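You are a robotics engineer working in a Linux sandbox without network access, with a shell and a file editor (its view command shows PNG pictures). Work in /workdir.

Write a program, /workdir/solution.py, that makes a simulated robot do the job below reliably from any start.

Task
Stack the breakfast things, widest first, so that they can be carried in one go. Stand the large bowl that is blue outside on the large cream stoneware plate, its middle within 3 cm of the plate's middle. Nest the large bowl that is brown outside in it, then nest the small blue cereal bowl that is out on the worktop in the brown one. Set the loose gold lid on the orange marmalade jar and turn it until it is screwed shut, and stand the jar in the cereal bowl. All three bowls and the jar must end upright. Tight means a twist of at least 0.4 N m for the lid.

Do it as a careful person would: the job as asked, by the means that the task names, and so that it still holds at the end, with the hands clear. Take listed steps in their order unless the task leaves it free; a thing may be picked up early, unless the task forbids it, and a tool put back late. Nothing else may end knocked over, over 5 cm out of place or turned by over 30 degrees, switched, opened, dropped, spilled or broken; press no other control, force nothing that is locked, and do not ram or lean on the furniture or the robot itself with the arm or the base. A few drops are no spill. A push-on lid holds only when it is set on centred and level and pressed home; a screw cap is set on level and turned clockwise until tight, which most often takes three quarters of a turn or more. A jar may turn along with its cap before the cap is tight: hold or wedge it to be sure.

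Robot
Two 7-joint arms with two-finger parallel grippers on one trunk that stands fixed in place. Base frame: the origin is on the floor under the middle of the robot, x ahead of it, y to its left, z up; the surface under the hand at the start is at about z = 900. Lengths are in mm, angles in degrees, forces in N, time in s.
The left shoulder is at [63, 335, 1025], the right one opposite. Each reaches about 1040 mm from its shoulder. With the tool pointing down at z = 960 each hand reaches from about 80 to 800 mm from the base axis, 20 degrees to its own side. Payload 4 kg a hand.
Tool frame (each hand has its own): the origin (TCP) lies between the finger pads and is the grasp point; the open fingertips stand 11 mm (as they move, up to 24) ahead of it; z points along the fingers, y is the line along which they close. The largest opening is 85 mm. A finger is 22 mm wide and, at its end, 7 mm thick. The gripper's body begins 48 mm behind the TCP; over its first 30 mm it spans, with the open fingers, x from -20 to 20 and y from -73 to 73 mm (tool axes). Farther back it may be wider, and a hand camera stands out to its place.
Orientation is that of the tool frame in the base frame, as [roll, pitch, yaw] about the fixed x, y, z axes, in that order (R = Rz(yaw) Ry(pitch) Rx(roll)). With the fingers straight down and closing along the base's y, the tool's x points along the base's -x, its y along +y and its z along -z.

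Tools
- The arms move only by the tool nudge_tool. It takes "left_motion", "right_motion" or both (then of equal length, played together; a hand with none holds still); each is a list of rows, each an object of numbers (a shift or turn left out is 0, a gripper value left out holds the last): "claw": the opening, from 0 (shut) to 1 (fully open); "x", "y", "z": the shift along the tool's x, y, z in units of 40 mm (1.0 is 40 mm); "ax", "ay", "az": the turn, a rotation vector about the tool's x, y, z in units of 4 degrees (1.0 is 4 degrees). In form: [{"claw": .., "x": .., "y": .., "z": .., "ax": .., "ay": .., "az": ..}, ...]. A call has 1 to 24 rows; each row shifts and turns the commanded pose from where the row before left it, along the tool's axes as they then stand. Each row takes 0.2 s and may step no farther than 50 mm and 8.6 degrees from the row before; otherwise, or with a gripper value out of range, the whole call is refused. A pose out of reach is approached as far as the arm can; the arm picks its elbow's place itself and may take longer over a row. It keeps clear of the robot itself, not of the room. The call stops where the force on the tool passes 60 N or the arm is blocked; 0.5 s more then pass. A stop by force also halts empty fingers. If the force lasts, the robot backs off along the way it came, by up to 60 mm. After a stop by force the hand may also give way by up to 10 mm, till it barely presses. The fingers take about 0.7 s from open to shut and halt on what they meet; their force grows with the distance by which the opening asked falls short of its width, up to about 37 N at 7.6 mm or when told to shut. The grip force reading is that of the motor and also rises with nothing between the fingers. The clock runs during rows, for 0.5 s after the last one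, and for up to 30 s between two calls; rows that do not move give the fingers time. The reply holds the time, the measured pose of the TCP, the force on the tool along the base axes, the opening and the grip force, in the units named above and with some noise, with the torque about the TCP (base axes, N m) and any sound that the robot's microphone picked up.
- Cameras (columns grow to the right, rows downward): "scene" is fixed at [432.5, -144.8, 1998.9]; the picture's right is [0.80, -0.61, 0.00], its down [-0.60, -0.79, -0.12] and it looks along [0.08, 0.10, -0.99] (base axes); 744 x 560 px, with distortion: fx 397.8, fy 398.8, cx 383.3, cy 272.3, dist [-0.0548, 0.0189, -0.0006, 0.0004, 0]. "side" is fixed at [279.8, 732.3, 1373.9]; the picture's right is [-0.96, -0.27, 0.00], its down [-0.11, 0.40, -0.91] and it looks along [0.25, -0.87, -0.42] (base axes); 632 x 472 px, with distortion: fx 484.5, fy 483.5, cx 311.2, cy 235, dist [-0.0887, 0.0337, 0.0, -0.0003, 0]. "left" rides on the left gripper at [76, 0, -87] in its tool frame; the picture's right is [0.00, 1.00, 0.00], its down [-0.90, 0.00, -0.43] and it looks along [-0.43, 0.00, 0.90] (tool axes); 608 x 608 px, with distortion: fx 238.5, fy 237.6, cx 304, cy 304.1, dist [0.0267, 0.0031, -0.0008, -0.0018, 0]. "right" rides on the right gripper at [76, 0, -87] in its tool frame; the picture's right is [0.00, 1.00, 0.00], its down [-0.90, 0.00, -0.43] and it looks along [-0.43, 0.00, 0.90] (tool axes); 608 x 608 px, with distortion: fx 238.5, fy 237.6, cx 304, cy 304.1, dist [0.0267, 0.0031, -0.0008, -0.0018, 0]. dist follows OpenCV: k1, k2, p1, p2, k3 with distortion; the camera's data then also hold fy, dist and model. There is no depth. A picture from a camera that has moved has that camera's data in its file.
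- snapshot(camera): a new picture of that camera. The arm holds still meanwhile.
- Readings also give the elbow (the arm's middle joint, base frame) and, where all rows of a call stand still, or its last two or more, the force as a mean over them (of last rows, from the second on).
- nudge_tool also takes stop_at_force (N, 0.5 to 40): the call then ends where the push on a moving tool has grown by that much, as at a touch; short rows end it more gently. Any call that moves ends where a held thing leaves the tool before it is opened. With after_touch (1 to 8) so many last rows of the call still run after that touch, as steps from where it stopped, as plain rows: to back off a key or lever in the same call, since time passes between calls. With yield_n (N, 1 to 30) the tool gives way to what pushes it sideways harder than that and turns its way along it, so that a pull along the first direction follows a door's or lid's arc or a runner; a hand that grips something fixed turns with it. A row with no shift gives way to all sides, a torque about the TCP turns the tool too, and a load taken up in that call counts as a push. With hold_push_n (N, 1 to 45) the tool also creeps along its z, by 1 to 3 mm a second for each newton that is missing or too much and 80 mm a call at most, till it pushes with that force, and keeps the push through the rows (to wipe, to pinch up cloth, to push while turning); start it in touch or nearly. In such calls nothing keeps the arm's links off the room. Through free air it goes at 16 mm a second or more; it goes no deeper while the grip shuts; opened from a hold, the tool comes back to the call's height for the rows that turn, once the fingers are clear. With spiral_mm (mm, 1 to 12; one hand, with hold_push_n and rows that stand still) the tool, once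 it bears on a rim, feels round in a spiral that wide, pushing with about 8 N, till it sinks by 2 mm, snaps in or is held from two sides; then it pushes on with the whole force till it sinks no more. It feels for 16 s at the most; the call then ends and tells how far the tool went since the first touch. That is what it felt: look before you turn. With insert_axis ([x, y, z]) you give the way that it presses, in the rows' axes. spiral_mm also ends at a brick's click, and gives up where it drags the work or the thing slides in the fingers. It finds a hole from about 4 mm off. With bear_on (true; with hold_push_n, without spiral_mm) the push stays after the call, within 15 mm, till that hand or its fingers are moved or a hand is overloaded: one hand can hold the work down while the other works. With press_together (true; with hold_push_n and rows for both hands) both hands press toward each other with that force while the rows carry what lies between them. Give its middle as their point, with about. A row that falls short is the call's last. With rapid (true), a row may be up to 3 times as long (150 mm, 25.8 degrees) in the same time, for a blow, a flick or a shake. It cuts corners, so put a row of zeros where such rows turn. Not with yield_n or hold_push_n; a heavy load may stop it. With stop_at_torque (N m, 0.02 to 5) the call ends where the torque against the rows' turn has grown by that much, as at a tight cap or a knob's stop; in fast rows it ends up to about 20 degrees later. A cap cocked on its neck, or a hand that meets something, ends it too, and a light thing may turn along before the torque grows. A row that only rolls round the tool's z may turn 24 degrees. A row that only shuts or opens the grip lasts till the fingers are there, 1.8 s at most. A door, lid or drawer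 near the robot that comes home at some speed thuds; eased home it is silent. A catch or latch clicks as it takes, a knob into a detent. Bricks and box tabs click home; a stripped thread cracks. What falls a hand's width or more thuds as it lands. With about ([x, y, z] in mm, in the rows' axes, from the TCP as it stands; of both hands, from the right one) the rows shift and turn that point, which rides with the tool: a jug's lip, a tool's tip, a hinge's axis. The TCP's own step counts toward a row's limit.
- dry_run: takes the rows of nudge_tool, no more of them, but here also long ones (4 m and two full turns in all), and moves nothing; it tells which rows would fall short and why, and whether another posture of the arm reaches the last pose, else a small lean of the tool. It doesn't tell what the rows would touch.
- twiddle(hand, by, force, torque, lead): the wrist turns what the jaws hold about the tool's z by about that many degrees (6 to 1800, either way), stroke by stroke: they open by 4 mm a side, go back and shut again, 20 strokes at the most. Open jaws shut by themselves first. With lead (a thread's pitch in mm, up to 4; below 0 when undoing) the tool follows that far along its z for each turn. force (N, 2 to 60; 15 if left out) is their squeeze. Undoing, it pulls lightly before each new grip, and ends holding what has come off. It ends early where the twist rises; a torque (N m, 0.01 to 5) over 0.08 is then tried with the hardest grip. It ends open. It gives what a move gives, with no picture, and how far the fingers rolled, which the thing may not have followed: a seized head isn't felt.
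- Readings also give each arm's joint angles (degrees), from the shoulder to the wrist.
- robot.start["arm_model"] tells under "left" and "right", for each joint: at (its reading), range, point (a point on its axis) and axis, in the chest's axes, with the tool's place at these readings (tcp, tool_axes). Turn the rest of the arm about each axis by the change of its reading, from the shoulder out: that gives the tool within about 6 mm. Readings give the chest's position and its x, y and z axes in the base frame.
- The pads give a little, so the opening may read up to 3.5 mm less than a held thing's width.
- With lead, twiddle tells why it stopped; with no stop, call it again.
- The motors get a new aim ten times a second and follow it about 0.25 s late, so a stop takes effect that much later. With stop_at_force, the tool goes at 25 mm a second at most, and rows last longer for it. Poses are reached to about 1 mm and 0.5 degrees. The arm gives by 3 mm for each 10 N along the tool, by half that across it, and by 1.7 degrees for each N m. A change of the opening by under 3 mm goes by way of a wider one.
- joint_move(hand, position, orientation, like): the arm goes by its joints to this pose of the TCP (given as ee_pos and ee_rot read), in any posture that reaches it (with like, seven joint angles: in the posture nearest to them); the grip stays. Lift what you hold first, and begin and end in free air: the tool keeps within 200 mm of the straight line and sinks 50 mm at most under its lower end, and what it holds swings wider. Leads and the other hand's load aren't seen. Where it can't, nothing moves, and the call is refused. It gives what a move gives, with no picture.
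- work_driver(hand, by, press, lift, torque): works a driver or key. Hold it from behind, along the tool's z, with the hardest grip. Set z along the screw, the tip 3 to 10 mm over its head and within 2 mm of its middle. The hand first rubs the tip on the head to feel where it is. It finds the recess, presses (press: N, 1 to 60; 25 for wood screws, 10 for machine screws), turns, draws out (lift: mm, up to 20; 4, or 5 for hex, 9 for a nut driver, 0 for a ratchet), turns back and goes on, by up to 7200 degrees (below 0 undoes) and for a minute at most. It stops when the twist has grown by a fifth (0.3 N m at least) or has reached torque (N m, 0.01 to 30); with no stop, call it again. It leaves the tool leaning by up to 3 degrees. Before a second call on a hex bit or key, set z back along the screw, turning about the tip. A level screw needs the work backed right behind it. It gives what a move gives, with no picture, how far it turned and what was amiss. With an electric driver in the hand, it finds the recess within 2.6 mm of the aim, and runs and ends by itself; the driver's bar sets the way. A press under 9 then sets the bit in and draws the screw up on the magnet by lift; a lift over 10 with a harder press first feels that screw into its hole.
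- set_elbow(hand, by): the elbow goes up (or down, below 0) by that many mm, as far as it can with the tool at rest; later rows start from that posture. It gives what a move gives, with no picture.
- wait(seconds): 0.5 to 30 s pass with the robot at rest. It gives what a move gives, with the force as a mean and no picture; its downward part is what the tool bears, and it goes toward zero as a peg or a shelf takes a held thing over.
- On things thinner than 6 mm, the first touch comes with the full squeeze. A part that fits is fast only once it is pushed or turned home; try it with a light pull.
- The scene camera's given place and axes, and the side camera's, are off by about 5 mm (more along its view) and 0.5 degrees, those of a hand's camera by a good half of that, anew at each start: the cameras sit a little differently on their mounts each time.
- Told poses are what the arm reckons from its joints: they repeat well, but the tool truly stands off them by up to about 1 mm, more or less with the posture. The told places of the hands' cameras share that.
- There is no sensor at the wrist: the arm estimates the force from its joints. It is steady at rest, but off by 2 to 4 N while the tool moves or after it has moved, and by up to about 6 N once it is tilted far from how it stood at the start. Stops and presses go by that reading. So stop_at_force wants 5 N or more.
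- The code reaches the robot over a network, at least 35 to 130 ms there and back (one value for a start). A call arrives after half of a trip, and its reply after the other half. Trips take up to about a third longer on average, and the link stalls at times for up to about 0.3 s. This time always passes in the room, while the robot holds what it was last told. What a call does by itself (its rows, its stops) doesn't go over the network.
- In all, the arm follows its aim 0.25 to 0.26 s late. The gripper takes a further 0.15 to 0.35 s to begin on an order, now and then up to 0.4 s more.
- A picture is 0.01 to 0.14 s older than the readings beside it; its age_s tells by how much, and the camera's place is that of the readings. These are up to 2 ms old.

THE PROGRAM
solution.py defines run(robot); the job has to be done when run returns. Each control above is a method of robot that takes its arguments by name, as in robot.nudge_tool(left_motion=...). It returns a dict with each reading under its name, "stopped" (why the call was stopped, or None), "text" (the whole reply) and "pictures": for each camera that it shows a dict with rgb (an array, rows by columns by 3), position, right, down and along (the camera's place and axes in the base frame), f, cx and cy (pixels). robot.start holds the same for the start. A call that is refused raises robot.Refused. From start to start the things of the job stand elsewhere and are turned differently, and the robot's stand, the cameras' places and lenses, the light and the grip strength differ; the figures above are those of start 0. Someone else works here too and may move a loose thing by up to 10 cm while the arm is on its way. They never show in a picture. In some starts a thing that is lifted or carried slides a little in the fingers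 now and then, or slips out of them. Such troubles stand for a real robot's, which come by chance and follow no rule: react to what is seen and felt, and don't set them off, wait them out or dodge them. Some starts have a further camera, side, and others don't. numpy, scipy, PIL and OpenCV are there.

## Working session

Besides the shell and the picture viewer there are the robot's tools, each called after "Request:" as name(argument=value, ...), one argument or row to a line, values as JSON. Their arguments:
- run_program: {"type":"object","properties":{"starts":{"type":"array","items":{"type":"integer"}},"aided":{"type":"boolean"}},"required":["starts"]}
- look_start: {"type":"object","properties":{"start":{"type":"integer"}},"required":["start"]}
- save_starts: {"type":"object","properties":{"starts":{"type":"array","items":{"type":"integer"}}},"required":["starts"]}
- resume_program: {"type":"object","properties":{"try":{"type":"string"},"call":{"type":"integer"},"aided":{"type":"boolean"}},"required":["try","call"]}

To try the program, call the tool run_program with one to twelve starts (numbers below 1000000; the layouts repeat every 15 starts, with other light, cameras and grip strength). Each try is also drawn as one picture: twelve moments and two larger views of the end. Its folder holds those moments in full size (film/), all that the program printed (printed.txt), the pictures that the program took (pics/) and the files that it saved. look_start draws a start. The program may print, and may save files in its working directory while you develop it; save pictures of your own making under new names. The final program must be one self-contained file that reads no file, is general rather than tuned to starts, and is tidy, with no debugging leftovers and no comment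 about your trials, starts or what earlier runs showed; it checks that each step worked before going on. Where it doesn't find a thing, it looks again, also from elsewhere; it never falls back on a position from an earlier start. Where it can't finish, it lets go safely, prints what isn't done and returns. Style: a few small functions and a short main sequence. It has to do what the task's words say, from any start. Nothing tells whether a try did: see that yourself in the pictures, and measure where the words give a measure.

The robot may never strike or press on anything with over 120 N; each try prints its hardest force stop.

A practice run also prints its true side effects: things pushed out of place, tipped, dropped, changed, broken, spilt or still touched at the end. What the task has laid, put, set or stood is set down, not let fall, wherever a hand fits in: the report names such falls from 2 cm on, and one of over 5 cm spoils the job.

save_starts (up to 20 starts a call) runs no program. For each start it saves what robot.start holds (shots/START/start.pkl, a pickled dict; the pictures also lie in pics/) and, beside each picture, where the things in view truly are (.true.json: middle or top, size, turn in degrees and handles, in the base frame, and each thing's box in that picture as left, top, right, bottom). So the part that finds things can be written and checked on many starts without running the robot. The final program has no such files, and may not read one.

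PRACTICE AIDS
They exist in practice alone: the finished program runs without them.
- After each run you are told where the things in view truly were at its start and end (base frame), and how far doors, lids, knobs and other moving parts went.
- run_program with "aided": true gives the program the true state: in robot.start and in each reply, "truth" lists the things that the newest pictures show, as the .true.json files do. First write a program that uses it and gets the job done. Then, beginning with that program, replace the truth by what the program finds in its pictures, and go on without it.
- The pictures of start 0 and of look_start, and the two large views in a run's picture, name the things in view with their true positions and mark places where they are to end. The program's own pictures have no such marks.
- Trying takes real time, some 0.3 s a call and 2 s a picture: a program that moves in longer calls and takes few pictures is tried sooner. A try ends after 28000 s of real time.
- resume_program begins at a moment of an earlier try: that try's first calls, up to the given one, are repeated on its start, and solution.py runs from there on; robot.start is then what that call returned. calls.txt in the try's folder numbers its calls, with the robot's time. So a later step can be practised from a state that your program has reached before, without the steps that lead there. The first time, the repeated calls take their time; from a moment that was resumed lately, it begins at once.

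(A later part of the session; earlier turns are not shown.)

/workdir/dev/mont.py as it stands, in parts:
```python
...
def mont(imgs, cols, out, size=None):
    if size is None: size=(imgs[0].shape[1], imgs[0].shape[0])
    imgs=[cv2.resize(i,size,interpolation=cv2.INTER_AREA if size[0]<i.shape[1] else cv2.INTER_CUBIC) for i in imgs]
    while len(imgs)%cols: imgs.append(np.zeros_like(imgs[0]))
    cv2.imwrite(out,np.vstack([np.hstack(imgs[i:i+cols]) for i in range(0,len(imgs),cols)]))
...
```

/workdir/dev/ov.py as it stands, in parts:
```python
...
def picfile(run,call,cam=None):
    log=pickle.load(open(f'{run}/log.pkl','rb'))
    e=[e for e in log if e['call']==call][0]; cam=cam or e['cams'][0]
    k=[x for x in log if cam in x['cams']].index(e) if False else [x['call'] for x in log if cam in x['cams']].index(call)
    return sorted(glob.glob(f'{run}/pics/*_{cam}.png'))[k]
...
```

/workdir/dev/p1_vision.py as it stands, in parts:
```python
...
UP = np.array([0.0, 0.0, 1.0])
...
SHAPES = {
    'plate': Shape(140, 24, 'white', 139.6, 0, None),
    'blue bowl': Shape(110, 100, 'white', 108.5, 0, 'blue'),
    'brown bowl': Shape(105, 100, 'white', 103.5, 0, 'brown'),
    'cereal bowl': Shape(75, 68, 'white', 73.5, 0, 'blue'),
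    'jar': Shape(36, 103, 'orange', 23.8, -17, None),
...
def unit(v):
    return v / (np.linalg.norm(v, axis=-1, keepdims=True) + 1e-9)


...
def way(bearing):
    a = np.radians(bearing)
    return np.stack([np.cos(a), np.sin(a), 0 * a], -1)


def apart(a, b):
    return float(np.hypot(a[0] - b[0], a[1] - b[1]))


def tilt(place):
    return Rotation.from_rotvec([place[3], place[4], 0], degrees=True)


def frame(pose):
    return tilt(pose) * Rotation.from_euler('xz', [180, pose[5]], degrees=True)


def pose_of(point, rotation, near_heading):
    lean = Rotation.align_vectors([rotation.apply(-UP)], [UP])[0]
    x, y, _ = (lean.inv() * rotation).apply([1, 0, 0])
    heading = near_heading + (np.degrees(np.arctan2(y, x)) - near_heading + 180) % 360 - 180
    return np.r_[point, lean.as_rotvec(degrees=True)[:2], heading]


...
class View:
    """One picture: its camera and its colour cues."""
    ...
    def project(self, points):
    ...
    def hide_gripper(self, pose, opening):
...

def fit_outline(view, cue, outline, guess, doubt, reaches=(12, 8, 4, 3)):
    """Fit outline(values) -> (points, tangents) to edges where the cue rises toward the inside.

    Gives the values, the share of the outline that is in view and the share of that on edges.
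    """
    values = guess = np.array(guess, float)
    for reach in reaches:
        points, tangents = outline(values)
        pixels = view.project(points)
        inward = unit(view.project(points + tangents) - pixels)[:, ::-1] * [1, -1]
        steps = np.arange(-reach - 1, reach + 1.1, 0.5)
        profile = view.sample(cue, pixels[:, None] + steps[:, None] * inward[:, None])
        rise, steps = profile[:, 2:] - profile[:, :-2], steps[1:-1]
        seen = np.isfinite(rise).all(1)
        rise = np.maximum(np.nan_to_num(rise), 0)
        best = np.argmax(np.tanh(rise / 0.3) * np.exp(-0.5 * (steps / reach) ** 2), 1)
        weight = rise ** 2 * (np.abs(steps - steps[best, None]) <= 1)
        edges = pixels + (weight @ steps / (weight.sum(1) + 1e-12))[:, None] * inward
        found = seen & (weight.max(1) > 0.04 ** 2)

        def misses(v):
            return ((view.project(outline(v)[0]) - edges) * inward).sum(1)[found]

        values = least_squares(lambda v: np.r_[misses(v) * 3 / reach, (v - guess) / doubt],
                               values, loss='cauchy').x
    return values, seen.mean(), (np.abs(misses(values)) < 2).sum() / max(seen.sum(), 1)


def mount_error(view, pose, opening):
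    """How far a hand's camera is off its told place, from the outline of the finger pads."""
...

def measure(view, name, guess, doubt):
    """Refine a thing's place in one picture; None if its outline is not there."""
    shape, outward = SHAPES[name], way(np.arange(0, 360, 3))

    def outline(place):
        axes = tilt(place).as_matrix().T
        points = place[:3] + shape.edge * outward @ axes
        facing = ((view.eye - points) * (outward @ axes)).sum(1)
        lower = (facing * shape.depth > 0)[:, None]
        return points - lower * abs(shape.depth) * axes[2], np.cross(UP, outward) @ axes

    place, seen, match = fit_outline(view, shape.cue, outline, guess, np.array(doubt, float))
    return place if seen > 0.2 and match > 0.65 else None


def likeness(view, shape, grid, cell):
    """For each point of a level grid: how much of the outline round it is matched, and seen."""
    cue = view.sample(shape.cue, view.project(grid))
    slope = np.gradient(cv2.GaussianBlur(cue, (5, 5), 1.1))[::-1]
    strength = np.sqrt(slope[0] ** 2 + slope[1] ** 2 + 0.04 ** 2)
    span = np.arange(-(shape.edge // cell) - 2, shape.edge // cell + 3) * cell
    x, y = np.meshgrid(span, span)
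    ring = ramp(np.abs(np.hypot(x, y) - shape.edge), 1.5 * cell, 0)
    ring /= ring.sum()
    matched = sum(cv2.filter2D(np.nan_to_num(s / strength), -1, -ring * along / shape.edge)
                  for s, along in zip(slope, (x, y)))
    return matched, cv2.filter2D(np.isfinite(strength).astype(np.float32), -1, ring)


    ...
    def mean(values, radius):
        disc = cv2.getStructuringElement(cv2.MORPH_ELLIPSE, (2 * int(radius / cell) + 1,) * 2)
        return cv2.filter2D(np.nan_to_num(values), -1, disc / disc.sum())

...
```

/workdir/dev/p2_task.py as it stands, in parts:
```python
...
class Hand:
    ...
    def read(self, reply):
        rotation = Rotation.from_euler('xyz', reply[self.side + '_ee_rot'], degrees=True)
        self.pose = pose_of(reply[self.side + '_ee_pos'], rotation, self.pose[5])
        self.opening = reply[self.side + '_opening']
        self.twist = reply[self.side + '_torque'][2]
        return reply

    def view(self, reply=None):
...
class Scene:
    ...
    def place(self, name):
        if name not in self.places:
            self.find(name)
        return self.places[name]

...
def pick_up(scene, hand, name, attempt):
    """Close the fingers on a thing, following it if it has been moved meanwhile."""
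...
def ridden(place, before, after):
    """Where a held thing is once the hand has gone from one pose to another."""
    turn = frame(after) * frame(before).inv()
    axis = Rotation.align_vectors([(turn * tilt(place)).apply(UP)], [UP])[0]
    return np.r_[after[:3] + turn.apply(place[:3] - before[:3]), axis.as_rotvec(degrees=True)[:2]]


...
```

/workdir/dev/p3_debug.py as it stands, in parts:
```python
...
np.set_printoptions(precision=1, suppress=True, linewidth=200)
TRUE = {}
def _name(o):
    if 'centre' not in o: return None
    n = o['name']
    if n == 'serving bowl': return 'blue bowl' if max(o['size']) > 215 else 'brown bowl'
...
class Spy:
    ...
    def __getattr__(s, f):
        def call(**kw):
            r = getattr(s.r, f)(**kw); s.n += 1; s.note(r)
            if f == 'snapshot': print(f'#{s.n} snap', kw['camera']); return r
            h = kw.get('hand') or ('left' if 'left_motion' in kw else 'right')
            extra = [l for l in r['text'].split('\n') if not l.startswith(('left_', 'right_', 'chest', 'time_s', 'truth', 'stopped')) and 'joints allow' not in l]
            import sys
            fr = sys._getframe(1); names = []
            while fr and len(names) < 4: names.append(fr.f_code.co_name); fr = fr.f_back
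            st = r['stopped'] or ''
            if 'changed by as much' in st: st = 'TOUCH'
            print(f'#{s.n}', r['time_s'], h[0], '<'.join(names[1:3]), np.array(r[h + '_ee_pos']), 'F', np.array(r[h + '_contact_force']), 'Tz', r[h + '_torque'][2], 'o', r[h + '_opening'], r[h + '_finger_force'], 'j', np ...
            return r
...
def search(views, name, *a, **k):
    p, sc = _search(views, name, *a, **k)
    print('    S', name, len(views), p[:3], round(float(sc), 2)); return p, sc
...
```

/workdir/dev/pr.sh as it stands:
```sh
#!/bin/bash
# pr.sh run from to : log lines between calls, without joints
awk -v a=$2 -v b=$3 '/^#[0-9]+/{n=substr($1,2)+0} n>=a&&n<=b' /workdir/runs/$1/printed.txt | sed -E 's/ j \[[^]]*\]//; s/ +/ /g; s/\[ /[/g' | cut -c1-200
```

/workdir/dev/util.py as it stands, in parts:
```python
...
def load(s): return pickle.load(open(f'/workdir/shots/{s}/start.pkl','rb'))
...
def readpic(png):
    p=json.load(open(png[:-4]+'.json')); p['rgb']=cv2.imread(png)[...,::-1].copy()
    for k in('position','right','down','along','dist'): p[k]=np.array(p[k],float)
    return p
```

```bash
cd /workdir && cat > tmp/tr.py <<'E'
import re,sys,numpy as np
def nums(s): return np.array([float(x) for x in re.findall(r'-?\d+\.?\d*',s)])
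for s in range(1,7):
    L=open(f'runs/009_start{s}/printed.txt').read().split('TRIAL')[1:]
    print('start',s, re.search(r'grip<pick_up.* o \S+ (\S+)',L[0])[1])
    for t in L:
        out=t.split('\n')[0][:6]+t.split('\n')[0][-6:]
        for l in t.split('\n'):
            if l.startswith('  H'):
                n=nums(l); out+=f' | o{n[5]:5.1f} d({n[6]-n[0]:3.0f},{n[7]-n[1]:3.0f},{n[9]-n[2]:3.0f}) t{n[10]:.0f}'
            if 'TROUBLE' in l: out+=l
        print('  ',out)
E
python3 tmp/tr.py
python3 - <<'E'
s=open('/workdir/dev/p3_debug.py').read()
s=s.replace("TRUE = {}","""TRUE = {}
_print, _dbg = print, open('dbg.txt', 'w')
def dbg(*a): _print(*a, file=_dbg, flush=True)
def print(*a): _print(*a); dbg('!!', *a)""")
s=s.replace("print(f'#","dbg(f'#").replace("print('    ","dbg('    ")
open('/workdir/dev/p3_debug.py','w').write(s)
E
sed -i 's/printed.txt/dbg.txt/' dev/pr.sh dev/ov.py; for r in runs/008* runs/009*; do cp $r/printed.txt $r/dbg.txt; done
```

```text
start 1 30.0
    blue l 7 14 | o  9.7 d(  0, -6, -1) t0 | o  9.7 d(  1, -6, -2) t1
    blue  13 17 | o 10.7 d(  4, -3,  0) t1 | o 10.7 d(  4, -3, -1) t1
    blue  22 22 | o 12.0 d(  3,  0, -1) t0 | o 13.2 d(  2,  1, -6) t2
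    blue  32 27 | o 19.1 d( -3,  4,-20) t10 | o 19.1 d( -3,  4,-21) t10
    blue  13 17 | o 24.4 d(-30,  1,-56) t32 | o 22.5 d(-23, 13,-48) t26
    brownl 7 14 | o 10.1 d(  2,  5, -1) t1 | o  9.7 d(  3,  6, -1) t2
    brown 13 17 | o 22.1 d(-16, -5,-50) t25 | o 22.1 d(-17, -5,-51) t24
    brown 22 22 | o 12.0 d(  2,  2, -1) t1 | o 12.4 d(  2,  2, -2) t1
    brown 32 27 | o 16.8 d( -2, -2,-10) t5 | o 19.1 d( -3, -2,-18) t9
    brown 13 17 | o 11.5 d(  4, -6, -0) t2 | o 11.5 d(  4, -6,  0) t2
start 2 36.3
    blue l 7 14 | o  9.9 d( -1, -8, -1) t0 | o  9.9 d( -2, -7, -1) t1
    blue  13 17 | o 10.2 d(  1, -1,  1) t1 | o  9.9 d(  3, -1, -1) t2
    blue  22 22 | o 11.5 d(  2, -0,  1) t0 | o 22.7 d( -8,  4,-31) t16
    blue  32 27 | o 14.1 d( -0,  1,  0) t1 | o 18.9 d( -5,  3,-16) t9
    blue  13 17 | o 23.0 d(-31,  4,-50) t31 | o 21.8 d(-21, 11,-43) t24
    brownl 7 14 | o 10.9 d(  1,  4, -0) t1 | o 10.9 d(  2,  4, -1) t1
    brown 13 17 | o 10.2 d(  2,  5,  5) t2 | o  9.6 d(  4,  8,  1) t4
    brown 22 22 | o 12.2 d(  4,  0,  0) t0 | o 14.4 d(  1, -0, -7) t4
    brown 32 27 | o 18.9 d( -1, -2, -8) t5 | o 18.9 d( -1, -1, -8) t5
    brown 13 17 | o 12.2 d(  5, -5,  3) t1 | o 12.2 d(  4, -4,  2) t2
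start 3 38.7
    blue l 7 14 | o  9.6 d(  2,  1, -0) t1 | o  9.6 d(  4,  1, -1) t0
    blue  13 17 | o 10.4 d(  3,  2, -0) t0 | o 10.4 d(  4,  2, -1) t1
    blue  22 22 | o 12.0 d(  3,  2,  1) t0 | o 14.1 d(  3,  3, -7) t4
    blue  32 27 | o 14.1 d(  4,  1,  0) t0 | o 15.7 d(  2,  1, -7) t3
    blue  13 17 | o 12.0 d(  5,  3,  1) t1 | o 11.2 d(  5,  5,  0) t2
    brownl 7 14 | o  9.6 d(  2,  1,  1) t1 | o  3.5 d(  2,  3, -6) t2
    brown 13 17 | o 10.4 d(  3,  1,  1) t2 | o  3.5 d(  9, -3, -6) t7
    brown 22 22 | o 12.8 d(  2,  6,  1) t1 | o 12.8 d(  2,  6,  1) t1
    brown 32 27 | o 14.4 d( -0,  3,  2) t1 | o 14.4 d(  0,  3,  1) t1
    brown 13 17 | o 10.4 d(  3, -6,  2) t2 | o 10.4 d(  5, -6,  2) t2
start 4 38.0
    blue l 7 14 | o 10.1 d(  0, -7, -1) t1 | o 10.1 d(  0, -6, -1) t1
    blue  13 17 | o 10.4 d(  4, -1,  2) t1 | o 10.4 d(  4, -1,  0) t2
    blue  22 22 | o 11.6 d(  4,  1,  0) t1 | o 12.0 d(  4,  2, -1) t1
    blue  32 27 | o 17.7 d( -0,  3, -6) t3 | o 17.7 d( -2,  2, -7) t4
    blue  13 17 | o 12.0 d(  4,  2,  1) t1 | o 12.0 d(  5,  4,  1) t2
    brownl 7 14 | o 10.8 d(  5, -1,  1) t1 | o 10.8 d(  5, -1,  0) t1
    brown 13 17 | o 11.2 d(  6, -1,  2) t2 | o 11.2 d(  7, -1,  1) t2
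    brown 22 22 | o 12.0 d(  5, -1,  1) t2 | o 12.0 d(  5, -1,  1) t1
    brown 32 27 | o 14.4 d(  2,  2,  0) t1 | o 14.4 d(  2,  2, -0) t1
    brown 13 17 | o 10.4 d(  4, -4,  1) t2 | o 10.4 d(  5, -6,  0) t2
start 5 39.3
    blue l 7 14 | o  9.9 d(  0, -4, -2) t0 | o  4.3 d( -2, -5, -7) t0
    blue  13 17 | o 10.5 d(  4, -0, -1) t2 | o 10.5 d(  4,  0, -2) t2
    blue  22 22 | o 12.1 d(  4, -1, -2) t1 | o 12.1 d(  4, -2, -2) t1
    blue  32 27 | o 18.3 d(  6, -0,-21) t3 | o 18.0 d(  7, -1,-20) t2
    blue  13 17 | o 11.5 d(  3,  6,  0) t1 | o 11.5 d(  3,  6, -0) t2
    brownl 7 14 | o 11.2 d(  4,  0,  0) t0 | o 11.5 d(  4,  1, -0) t1
    brown 13 17 | o 12.4 d(  4,  1,  1) t1 | o 12.4 d(  5,  0,  1) t2
    brown 22 22 | o 13.3 d(  4, -2,  0) t1 | o 13.3 d(  4, -3,  0) t1
    brown 32 27 | o 15.2 d(  2, -2, -0) t1 | o 15.2 d(  3, -2, -0) t1
    brown 13 17 | o 12.1 d(  4, -3,  2) t1 | o 12.4 d(  5, -3,  2) t2
start 6 44.8
    blue l 7 14 | o 10.0 d(  1, -5, -0) t0 | o 10.0 d(  2, -5, -0) t1
    blue  13 17 | o 10.3 d(  4, -4,  2) t1 | o 10.3 d(  4, -4,  1) t2
    blue  22 22 | o 12.0 d(  4,  1,  1) t1 | o 12.0 d(  4,  1, -0) t1
    blue  32 27 | o 13.9 d(  4,  1, -0) t0 | o 14.4 d(  4,  1, -1) t0
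    blue  13 17 | o 11.2 d(  4,  7,  1) t1 | o 11.2 d(  5,  6,  1) t1
    brownl 7 14 | o  8.8 d(  4,  0, -1) t1 | o  9.2 d(  4,  0, -2) t1
    brown 13 17 | o 10.0 d(  4,  1,  2) t2 | o 10.0 d(  4,  1,  1) t2
    brown 22 22 | o 12.0 d(  4, -0, -2) t1 | o 12.0 d(  4, -0, -1) t1
    brown 32 27 | o 14.4 d(  3,  2, -2) t0 | o 14.4 d(  3,  2, -2) t1
    brown 13 17 | o 10.8 d(  4, -6, -0) t2 | o 10.8 d(  4, -6, -0) t2
```

```bash
cd /workdir && grep -B1 '^  H' runs/009_start1/dbg.txt | grep snap | tr '\n' ' '; grep 'grip<pick_up' runs/009_start1/dbg.txt runs/009_start2/dbg.txt| cut -c1-130; cat > tmp/c.py <<'E'
import sys; sys.path.insert(0,'dev')
from ov import *
run='runs/009_start1'
L=open(run+'/dbg.txt').read().split('\n')
calls=[int(L[i-1].split()[0][1:]) for i,l in enumerate(L) if l.startswith('  H')][::2]
ims=[cv2.imread(picfile(run,c))[230:530,154:454] for c in calls]
mont(ims,5,'tmp/a.png',(390,390))
E
python3 tmp/c.py
```

```text
#9 snap left #12 snap left #23 snap left #26 snap left #37 snap left #40 snap left #51 snap left #54 snap left #67 snap left #70 snap left #85 snap right #88 snap right #99 snap right #102 snap right #115 snap right #118 snap right #129 snap right #132 snap right #145 snap right #148 snap right runs/009_start1/dbg.txt:#7 18.4 l grip<pick_up [362.8 274.6 993.3] F [ 0.7  1.6 -0.4] Tz 0.02 o 9.7 30.0 j [-1, -5, -7, 124, -6, 4
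runs/009_start1/dbg.txt:#21 40.4 l grip<pick_up [367.6 265.3 986.6] F [-0.6  0.4 -0.4] Tz -0.04 o 10.7 29.4 j [-1, -5, -8, 126, -8
runs/009_start1/dbg.txt:#35 62.5 l grip<pick_up [374.5 260.1 976.7] F [-0.5 -0.2  0.1] Tz 0.16 o 12.0 29.3 j [1, -6, -4, 131, -12,
runs/009_start1/dbg.txt:#49 87.2 l grip<pick_up [380.4 256.3 966.9] F [-1.4 -0.7  0.9] Tz 0.02 o 14.5 27.5 j [3, -7, -1, 136, -21,
runs/009_start1/dbg.txt:#65 113.1 l grip<pick_up [370.5 214.5 986.7] F [-0.9  0.8  1. ] Tz 0.07 o 12.4 29.1 j [-27, -2, -52, 123, 
runs/009_start1/dbg.txt:#83 149.3 r grip<pick_up [ 321.8 -483.2  993.6] F [-0.4 -0.4  0. ] Tz 0.08 o 10.1 29.9 j [-21, -2, 22, 120
runs/009_start1/dbg.txt:#97 171.7 r grip<pick_up [ 325.5 -476.6  986.6] F [ 1.4 -1.8 -0.3] Tz -0.19 o 10.7 29.4 j [-20, -2, 24, 12
runs/009_start1/dbg.txt:#113 195.1 r grip<pick_up [ 332.7 -472.2  978.1] F [ 0.8 -0.9 -0.8] Tz -0.05 o 12.0 29.0 j [-20, -1, 27, 1
runs/009_start1/dbg.txt:#127 216.9 r grip<pick_up [ 338.8 -465.9  967. ] F [ 0.6 -1.3  1. ] Tz -0.15 o 14.7 27.3 j [-20, 0, 34, 13
runs/009_start1/dbg.txt:#143 241.2 r grip<pick_up [ 327.4 -425.9  987. ] F [-0.2 -0.1  0.1] Tz -0.15 o 11.5 29.8 j [-33, -9, -4, 1
runs/009_start2/dbg.txt:#7 18.5 l grip<pick_up [376.1 314.  993.6] F [ 0.3  0.5 -0.3] Tz 0.17 o 9.9 36.3 j [-135, 3, -130, 121, -5
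runs/009_start2/dbg.txt:#23 42.5 l grip<pick_up [376.3 303.8 985.6] F [1.1 0.4 1.8] Tz 0.03 o 10.2 37.1 j [-130, 4, -127, 124, -6,
runs/009_start2/dbg.txt:#37 66.4 l grip<pick_up [383.1 298.8 978.1] F [ 1.1 -2.  -0.6] Tz 0.16 o 11.5 35.8 j [-118, 8, -116, 128, 
runs/009_start2/dbg.txt:#51 91.5 l grip<pick_up [391.5 294.2 968.1] F [-0.4 -1.9  0.5] Tz 0.08 o 14.1 34.8 j [-108, 11, -108, 133,
runs/009_start2/dbg.txt:#67 117.5 l grip<pick_up [379.2 251.7 986.1] F [ 0.2 -1.4  1. ] Tz 0.0 o 11.5 37.1 j [-131, 3, -146, 123, 
runs/009_start2/dbg.txt:#93 160.4 r grip<pick_up [ 367.1 -417.9  990.1] F [ 1.4 -1.9  1.2] Tz 0.0 o 10.9 36.6 j [3, -1, 30, 121, -
runs/009_start2/dbg.txt:#107 182.6 r grip<pick_up [ 370.7 -409.7  985.7] F [ 2.3 -0.7 -0.1] Tz -0.02 o 10.2 37.1 j [5, -3, 32, 124
runs/009_start2/dbg.txt:#123 208.4 r grip<pick_up [ 379.3 -401.1  976.2] F [ 1.8 -2.3 -0.7] Tz 0.1 o 12.5 35.3 j [8, -3, 36, 128, 
runs/009_start2/dbg.txt:#137 232.6 r grip<pick_up [ 388.8 -397.1  965.9] F [ 0.7 -0.1 -6. ] Tz -0.04 o 15.4 34.5 j [11, -2, 43, 13
runs/009_start2/dbg.txt:#153 258.9 r grip<pick_up [ 376.6 -357.7  986.4] F [ 0.2 -1.1 -0.9] Tz 0.14 o 12.2 36.6 j [-9, -6, -1, 126
```

View /workdir/tmp/a.png

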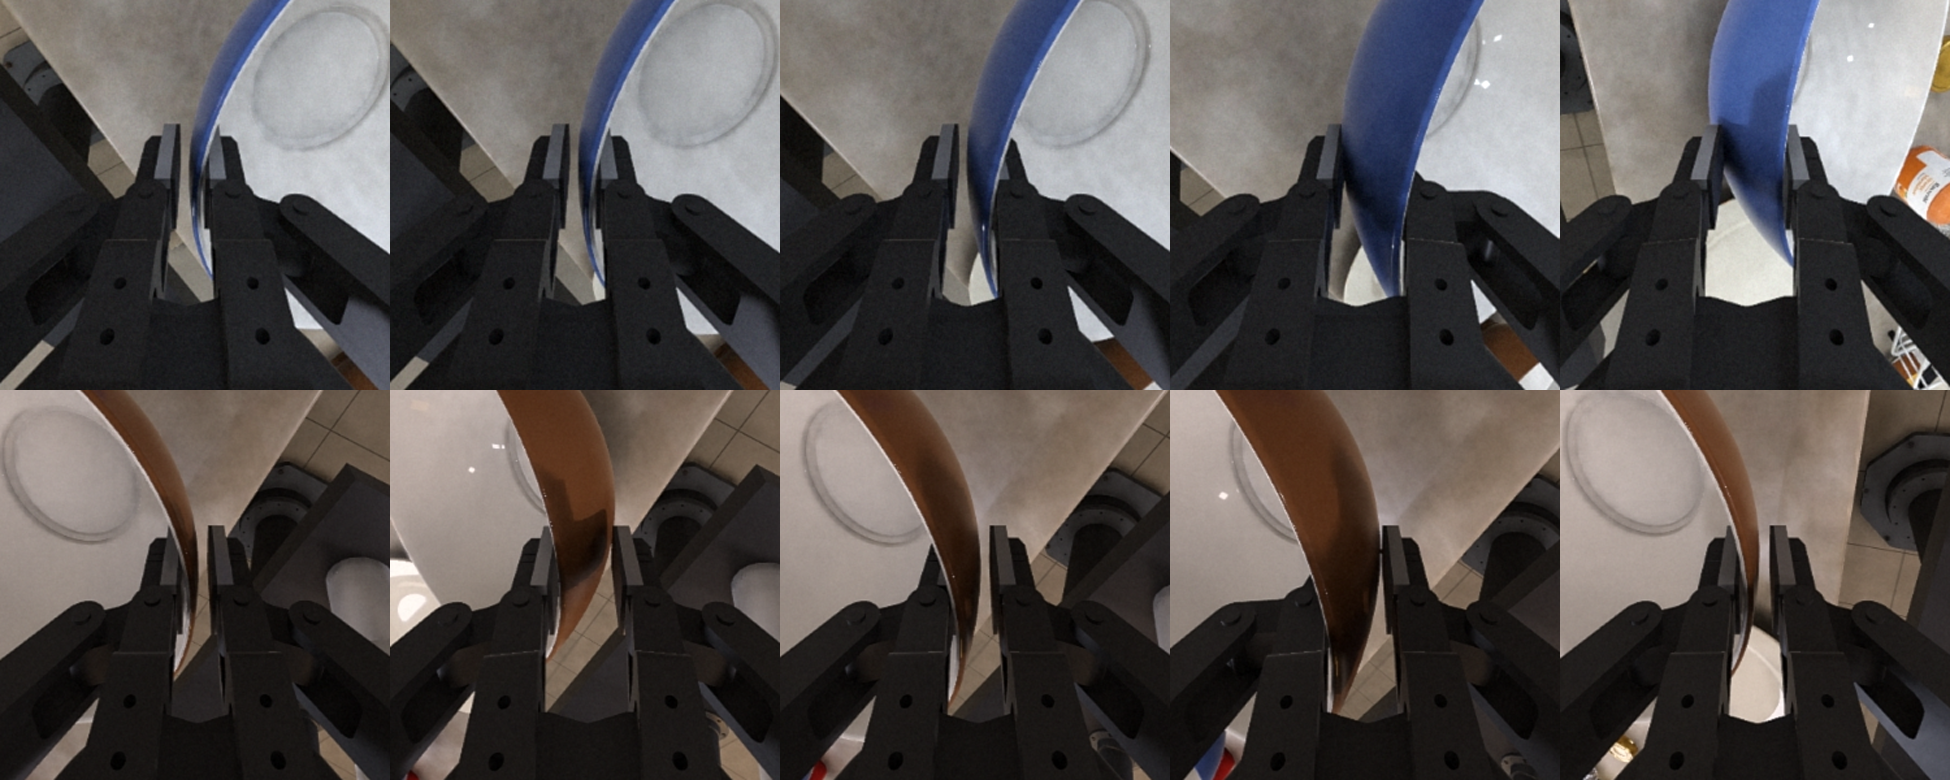

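```bash
cd /workdir && cat > dev/held.py <<'E'
import sys,time; sys.path.insert(0,'dev')
from ov import *
exec(open('dev/p1_vision.py').read()+open('dev/p2_task.py').read())
np.set_printoptions(precision=1,suppress=True)
def cases(pattern):
    for run in sorted(glob.glob(pattern)):
        L=open(run+'/dbg.txt').read().split('\n'); mounts={}
        st=pickle.load(open(run+'/log.pkl','rb'))[0]
        for i,l in enumerate(L):
            if not l.startswith('  H'): continue
            call,_,cam=L[i-1].split(); n=nums(l)
            p0=readpic(f'{run}/pics/000_{cam}.png'); R0=Rotation.from_euler('xyz',st[cam+'_ee_rot'],degrees=True)
            if cam not in mounts: mounts[cam]=mount_error(View(p0),pose_of(st[cam+'_ee_pos'],R0,0),85)
            p=readpic(picfile(run,int(call[1:])))
            A0=np.array([p0[k] for k in('right','down','along')]);A=np.array([p[k] for k in('right','down','along')])
            T=Rotation.from_matrix(A.T@A0); pose=pose_of(p['position']+T.apply(np.array(st[cam+'_ee_pos'])-p0['position']),T*R0,0)
            yield run,call,p,mounts[cam],pose,n[5],'blue bowl' if cam=='left' else 'brown bowl',n[:5],n[6:9],n[10]
if __name__=='__main__':
    pickle.dump(list(cases('runs/009*')),open('tmp/held.pkl','wb'))
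E
python3 dev/held.py; cat > tmp/h2.py <<'E'
import sys,time; sys.path.insert(0,'dev')
from held import *
def meas(view,name,guess,doubt,reaches):
    shape, outward = SHAPES[name], way(np.arange(0, 360, 3))
    def outline(place):
        axes = tilt(place).as_matrix().T
        return place[:3] + shape.edge * outward @ axes, np.cross(UP, outward) @ axes
    return fit_outline(view, shape.cue, outline, guess, np.array(doubt, float),reaches)
C=pickle.load(open('tmp/held.pkl','rb')); t=time.time(); E=[]
for run,call,p,mount,pose,o,name,guess,centre,tl in C[::2]+C[1:40:2]:
    v=View(p); v.eye+=frame(pose).apply(mount); v.hide_gripper(pose,o)
    side=unit((pose[:3]-guess[:3])*[1,1,0]); res=[]
    for a in range(0,37,6):
        g=ridden(guess,pose,pose+np.r_[0,0,0,a*np.cross(side,UP)[:2],0])
        res.append(meas(v,name,g,[6,6,6,3,3],(24,16,8,4,3)))
    pl,seen,m=max(res,key=lambda r:r[2]+0.3*r[1])
    e=pl[:3]-tilt(pl).apply(50*UP)-centre; E.append(e)
    if np.abs(e).max()>3.5 or m<0.85: print(run[-6:],call,e,round(np.hypot(*pl[3:]),1),tl,round(seen,2),round(m,2),np.array([r[2]*100 for r in res]).round())
print(len(E),np.mean(E,0),np.std(E,0),(time.time()-t)/len(E))
E
python3 tmp/h2.py
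```

```text
start1 #9 [ 2.8 -3.   2.6] 1.8 0.0 0.29 0.83 [83. 56. 52. 39. 28. 34. 43.]
start3 #67 [-0.4 -3.4  2. ] 1.7 1.0 0.28 0.82 [82. 51. 55. 44. 30. 26. 27.]
start3 #115 [6.8 2.5 2.5] 3.7 1.0 0.3 0.83 [83. 50. 39. 29. 15. 33. 25.]
start4 #95 [-1.6 -0.9  3.8] 1.6 1.0 0.31 0.89 [89. 58. 54. 47. 30. 36. 35.]
start4 #137 [-1.6 -1.8  2.2] 1.0 1.0 0.36 0.72 [72. 46. 40. 29. 31. 33. 17.]
start5 #59 [-0.4 -2.2  1.1] 3.0 3.0 0.63 0.83 [63. 67. 83. 36. 29. 11. 27.]
start6 #119 [11.   2.5  1.7] 5.8 1.0 0.28 0.79 [79. 43. 43. 39. 25. 27. 21.]
start1 #54 [ 2.4 -2.6  0.7] 9.3 10.0 0.62 0.83 [62. 50. 83. 83. 25. 32. 32.]
start2 #42 [ 2.7 -1.2 -1.5] 15.8 16.0 0.62 0.81 [60. 50. 53. 81. 78. 27. 40.]
80 [ 1.  -0.4  0.7] [2.  1.7 1.1] 0.27290921211242675
```

```bash
cd /workdir && cat >> tmp/h2.py <<'E'
E
cat > tmp/h3.py <<'E'
exec(open('tmp/h2.py').read().split('C=pickle')[0])
C=pickle.load(open('tmp/held.pkl','rb')); ims=[]
for run,call,p,mount,pose,o,name,guess,centre,tl in C:
    if (run[-1],call) not in (('3','#115'),('6','#119'),('1','#9')): continue
    v=View(p); v.eye+=frame(pose).apply(mount); v.hide_gripper(pose,o)
    pl,seen,m=meas(v,name,guess,[6,6,6,3,3],(24,16,8,4,3)); im=p['rgb'][...,::-1].copy()
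    im[np.isnan(v.cues['white'])]//=2
    for q0,col in((guess,(0,0,255)),(pl,(0,255,0)),(np.r_[centre+50*UP,0,0],(255,0,255))):
        for q in v.project(q0[:3]+tilt(q0).apply(SHAPES[name].edge*way(np.arange(0,360,3)))): cv2.circle(im,tuple(np.round(q).astype(int).tolist()),1,col,-1)
    ims.append(im)
mont(ims,3,'tmp/a.png')
E
python3 tmp/h3.py
```

```text
(no output)
```

View /workdir/tmp/a.png

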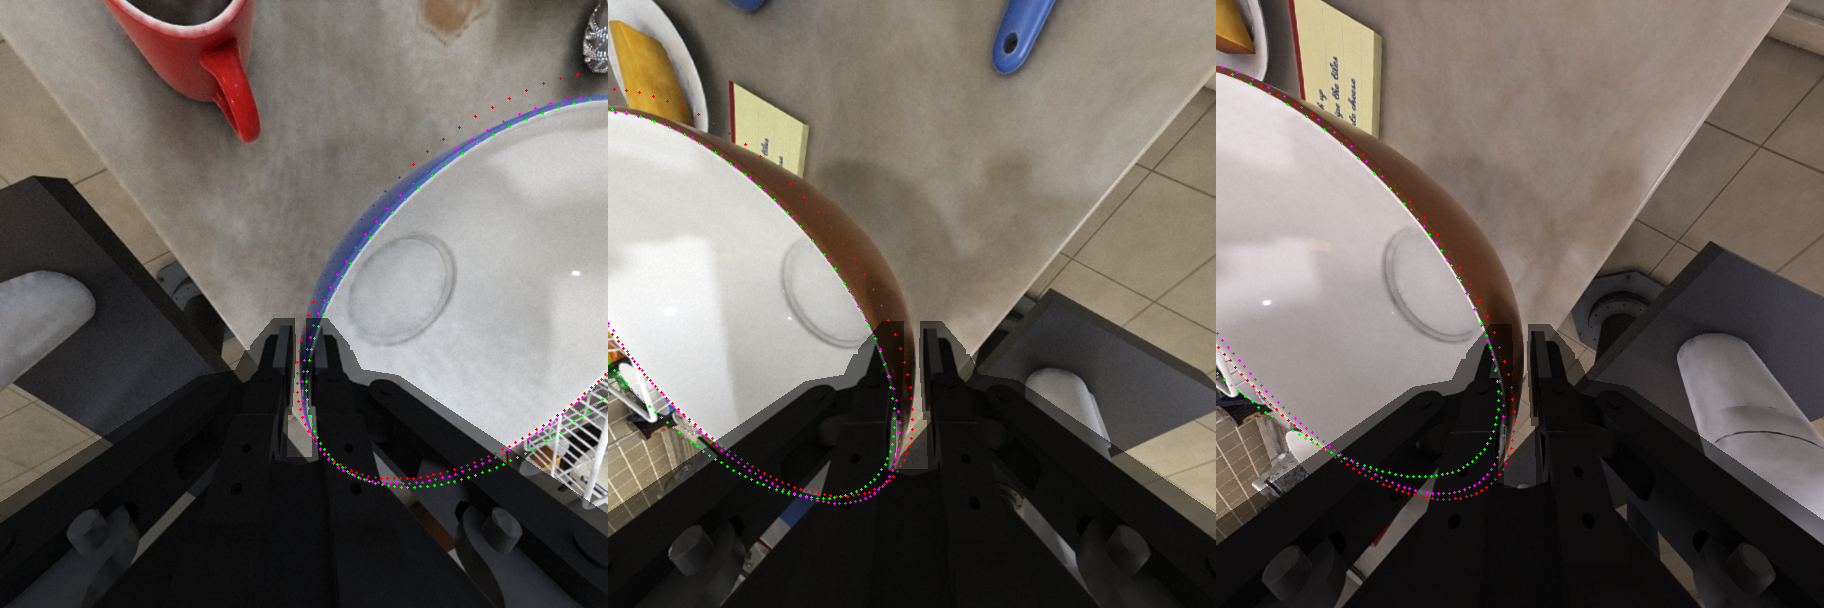

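```bash
cd /workdir && python3 - <<'E'
s=open('dev/p1_vision.py').read()
old="""        best = np.argmax(np.tanh(rise / 0.3) * np.exp(-0.5 * (steps / reach) ** 2), 1)
"""
new="""        dip = profile - np.minimum.accumulate(profile[:, ::-1], 1)[:, ::-1]
        doubtful = 0.5 * (steps / reach) ** 2 + np.nan_to_num(dip[:, 2:]) / 0.4
        best = np.argmax(np.tanh(rise / 0.3) * np.exp(-doubtful), 1)
"""
assert old in s
open('dev/p1_vision.py','w').write(s.replace(old,new))
E
sed -i 's/C\[::2\]+C\[1:40:2\]/C/; s/>3.5 or m<0.85/>3.5 or m<0.75/' tmp/h2.py; python3 tmp/h2.py
```

```text
start2 #128 [-8.   1.9  9.6] 5.1 4.0 0.42 0.74 [74. 71. 45. 29. 27. 21. 28.]
start3 #115 [7.6 2.6 2.2] 3.8 1.0 0.3 0.83 [83. 50. 39. 28. 31. 30. 24.]
start3 #118 [6.6 2.6 2.2] 3.7 1.0 0.3 0.83 [83. 50. 40. 28. 25. 35. 30.]
start4 #95 [-6.3 -2.1  6. ] 1.9 1.0 0.37 0.75 [75. 58. 54. 47. 30. 35. 35.]
start4 #137 [-5.2 -2.7  3.1] 1.0 1.0 0.37 0.8 [80. 46. 40. 27. 36. 33. 17.]
start4 #140 [-7.2 -2.6  3.7] 0.9 1.0 0.38 0.87 [87. 45. 41. 29. 42. 35. 22.]
start5 #34 [-9.3 -1.7  7.3] 1.3 2.0 0.36 0.63 [63. 52. 48. 48. 32. 33. 37.]
start5 #123 [4.3 2.1 2.8] 3.1 1.0 0.26 0.94 [94. 44. 45. 39. 34. 38. 34.]
start5 #126 [1.4 1.6 3.5] 2.6 1.0 0.26 0.87 [87. 48. 45. 39. 26. 34. 40.]
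start6 #60 [-4.2  2.8  4.1] 1.2 0.0 0.33 0.88 [88. 43. 40. 28. 38. 20. 21.]
start6 #119 [11.2  2.5  1.6] 5.9 1.0 0.28 0.79 [79. 43. 43. 39. 42. 26. 19.]
start6 #122 [6.8 2.3 2.2] 4.1 1.0 0.29 0.77 [77. 40. 43. 39. 31. 27. 24.]
120 [ 0.4 -0.5  0.9] [2.6 1.7 1.5] 0.31332611838976543
```

```bash
cd /workdir && sed -i "s/(('3','#115'),('6','#119'),('1','#9'))/(('2','#128'),('4','#95'),('4','#140'),('5','#34'),('6','#60'),('5','#123'))/" tmp/h3.py && python3 tmp/h3.py
```

```text
(no output)
```

View /workdir/tmp/a.png

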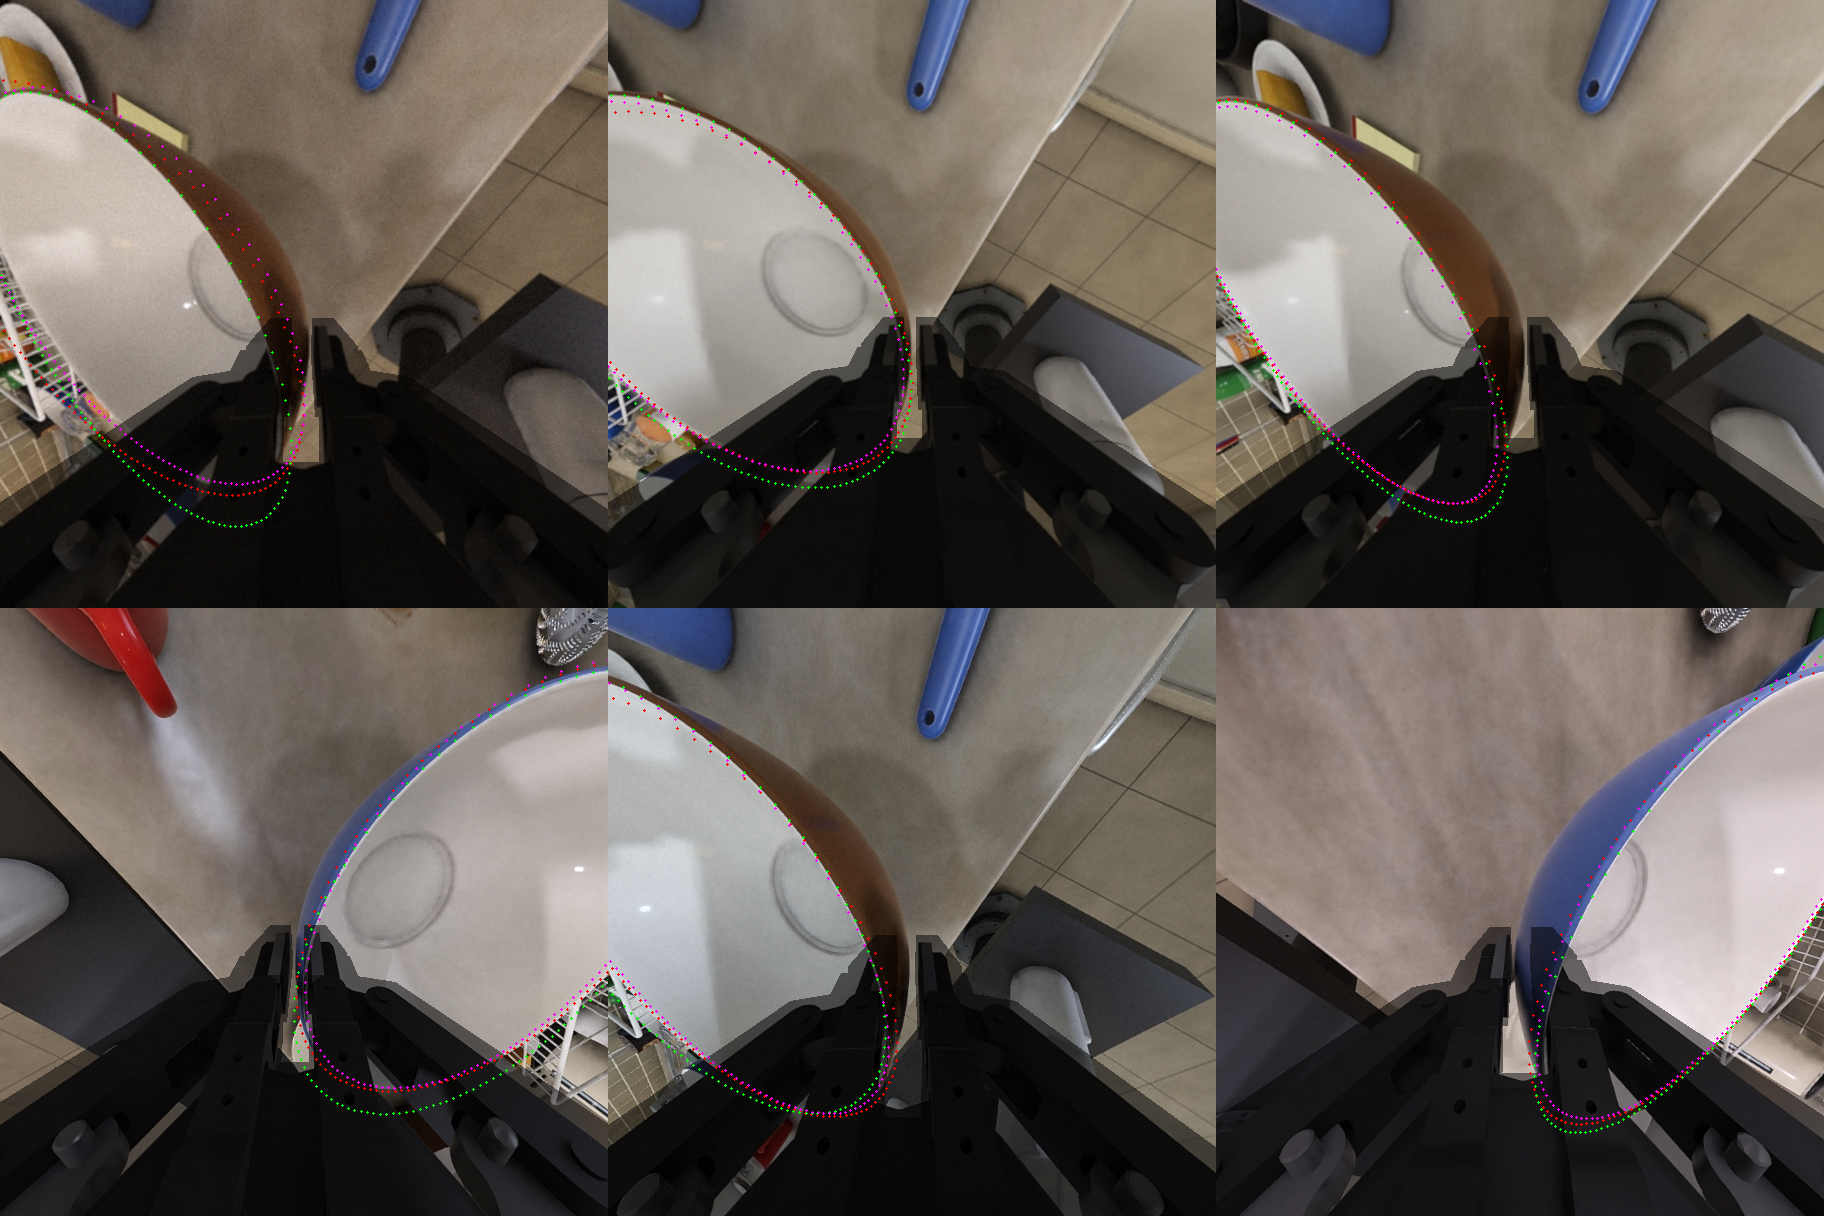

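```bash
cd /workdir && python3 - <<'E'
s=open('dev/p1_vision.py').read()
def rep(a,b):
    global s
    assert a in s,a
    s=s.replace(a,b)
rep("np.minimum.accumulate","np.fmin.accumulate")
rep("seen = np.isfinite(rise).all(1)","seen = np.isfinite(rise[:, np.abs(steps) <= 3]).all(1)")
rep('''def pose_of(point, rotation, near_heading):
    lean = Rotation.align_vectors([rotation.apply(-UP)], [UP])[0]
    x, y, _ = (lean.inv() * rotation).apply([1, 0, 0])
    heading = near_heading + (np.degrees(np.arctan2(y, x)) - near_heading + 180) % 360 - 180
    return np.r_[point, lean.as_rotvec(degrees=True)[:2], heading]
''','''def place_of(point, axis):
    slant = np.degrees(np.arctan2(np.hypot(*axis[:2]), axis[2]))
    return np.r_[point, slant * unit(np.array([-axis[1], axis[0]]))]


def pose_of(point, rotation, near_heading):
    place = place_of(point, rotation.apply(-UP))
    heading = bearing_of((tilt(place).inv() * rotation).apply([1, 0, 0]))
    return np.r_[place, near_heading + (heading - near_heading + 180) % 360 - 180]


def moved(place, pivot, turn, shift):
    """The place after a turn about a pivot and a shift."""
    return place_of(pivot + shift + turn.apply(place[:3] - pivot), (turn * tilt(place)).apply(UP))
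''')
rep('''def apart(a, b):''','''def bearing_of(v):
    return np.degrees(np.arctan2(v[1], v[0]))


def apart(a, b):''')
a=s.index('def measure('); b=s.index('def likeness(')
s=s[:a]+'''def measure(view, name, guesses, doubt, placed=np.asarray, reaches=(12, 8, 4, 3)):
    """A thing's place, as placed(values) fitted from the best guess; None if it is not seen."""
    shape, outward = SHAPES[name], way(np.arange(0, 360, 3))
    along = way(np.arange(0, 360, 3) + 90)

    def outline(values):
        place = placed(values)
        axes = tilt(place).as_matrix().T
        points = place[:3] + shape.edge * outward @ axes
        facing = ((view.eye - points) * (outward @ axes)).sum(1)
        lower = (facing * shape.depth > 0)[:, None]
        return points - lower * abs(shape.depth) * axes[2], along @ axes

    fits = (fit_outline(view, shape.cue, outline, guess, doubt, reaches) for guess in guesses)
    values, seen, match = max(fits, key=lambda fit: fit[2] + 0.3 * fit[1])
    return placed(values) if seen > 0.2 and match > 0.65 else None


'''+s[b:]
rep("def fit_outline(view, cue, outline, guess, doubt, reaches=(12, 8, 4, 3)):","def fit_outline(view, cue, outline, guess, doubt, reaches):")
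open('dev/p1_vision.py','w').write(s)
E
cat > tmp/h2.py <<'E'
import sys,time; sys.path.insert(0,'dev')
from held import *
import held
C=pickle.load(open('tmp/held.pkl','rb')); t=time.time(); E=[]
_f=held.fit_outline; Q=[]
def f(*a):
    r=_f(*a); Q.append(r); return r
held.fit_outline=f; M=[]
for run,call,p,mount,pose,o,name,guess,centre,tl in C:
    v=View(p); v.eye+=frame(pose).apply(mount); v.hide_gripper(pose,o); tool=frame(pose); Q.clear()
    def slid(x):
        shift,turn=tool.apply(x.reshape(2,3)); return moved(guess,pose[:3],Rotation.from_rotvec(turn,degrees=True),shift)
    sag=tool.inv().apply(unit(np.cross(UP,guess[:3]-pose[:3])))
    pl=measure(v,name,[np.r_[0,0,0,a*sag] for a in range(0,37,6)],np.array(eval(sys.argv[1])),slid,eval(sys.argv[2]))
    M.append(max(q[2] for q in Q))
    if pl is None: print(run[-6:],call,None); continue
    e=pl[:3]-tilt(pl).apply(50*UP)-centre; E.append(e)
    if np.abs(e).max()>3.5: print(run[-6:],call,e,round(np.hypot(*pl[3:]),1),tl,np.array([r[2]*100 for r in Q]).round())
print(len(E),np.mean(E,0),np.std(E,0),(time.time()-t)/len(E),np.percentile(M,[0,10,50]).round(2).tolist())
E
python3 tmp/h2.py "[1,1.5,5,4,3,5]" "(24,16,8,4,3)" & python3 tmp/h2.py "[1,1,3,3,2,4]" "(32,20,10,5,3)" > tmp/o2; wait; cat tmp/o2
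```

```text
start1 #99 [-10.4  -2.1  12.2] 25.6 25.0 [40. 35. 45. 36. 81. 81. 33.]
start1 #102 [-10.7  -2.3  12.5] 25.4 24.0 [43. 39. 26. 42. 42. 79. 33.]
start3 #51 [-4.7 -1.7  1.3] 0.4 0.0 [86. 45. 42. 35. 30. 20. 10.]
start3 #118 [5.8 2.4 2.5] 3.5 1.0 [86. 55. 41. 34. 29. 36. 27.]
start4 #137 [-5.4 -2.8  3.2] 1.1 1.0 [89. 84. 46. 31. 41. 27. 17.]
start4 #140 [-6.1 -2.3  3.3] 0.9 1.0 [84. 84. 46. 25. 28. 28. 18.]
start5 #123 [-0.7  1.4  4.2] 2.4 1.0 [90. 50. 50. 42. 32. 42. 33.]
start6 #119 [8.4 2.4 2.1] 4.9 1.0 [77. 50. 42. 43. 31. 28. 20.]
start6 #136 [-6.2 -0.9  3.6] 0.1 1.0 [80. 47. 40. 36. 16. 30. 33.]
120 [ 0.1 -0.6  0.9] [2.4 1.6 1.8] 0.4350516935189565 [0.74, 0.85, 0.94]
start1 #37 [-4.   0.1  2.8] 0.9 0.0 [88. 88. 86. 35. 26. 39. 39.]
start1 #99 [-10.4  -2.1  12.2] 25.6 25.0 [41. 36. 44. 39. 40. 83. 33.]
start1 #102 [-10.6  -2.3  12.4] 25.3 24.0 [40. 39. 46. 43. 40. 79. 77.]
start3 #51 [-4.9 -1.6  1.4] 0.4 0.0 [84. 86. 42. 34. 39. 31. 11.]
start4 #137 [-4.4 -2.5  2.9] 1.0 1.0 [87. 83. 46. 28. 24. 44. 17.]
start4 #140 [-6.5 -2.4  3.4] 0.9 1.0 [84. 84. 46. 28. 24. 21. 17.]
start5 #126 [-2.   1.2  4.6] 2.2 1.0 [90. 88. 50. 48. 23. 42. 42.]
start6 #9 [-3.7 -0.6  2.7] 1.7 0.0 [88. 59. 59. 49. 37. 42. 43.]
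start6 #119 [6.4 2.6 2.6] 4.3 1.0 [77. 82. 57. 45. 34. 28. 19.]
120 [-0.1 -0.6  0.9] [2.2 1.6 1.8] 0.4244168202082316 [0.77, 0.86, 0.95]
```

```bash
cd /workdir && python3 - <<'E'
s=open('tmp/h2.py').read()
s=s.replace("    if np.abs(e).max()>3.5: print","""    if np.abs(e).max()>4.5:
        im=p['rgb'][...,::-1].copy(); im[np.isnan(v.cues['white'])]//=2
        for q in v.project(pl[:3]+tilt(pl).apply(SHAPES[name].edge*way(np.arange(0,360,3)))): cv2.circle(im,tuple(np.round(q).astype(int).tolist()),1,(0,0,255),-1)
        ims.append(im)
    if np.abs(e).max()>3.5: print""").replace("M=[]","M=[];ims=[]")+"if ims: mont(ims[:6],3,'tmp/a.png')\n"
open('tmp/h2.py','w').write(s)
E
python3 tmp/h2.py "[1,1.5,5,4,3,5]" "(24,16,8,4,3)" | tail -1
```

```text
120 [ 0.1 -0.6  0.9] [2.4 1.6 1.8] 0.4187240282694499 [0.74, 0.85, 0.94]
```

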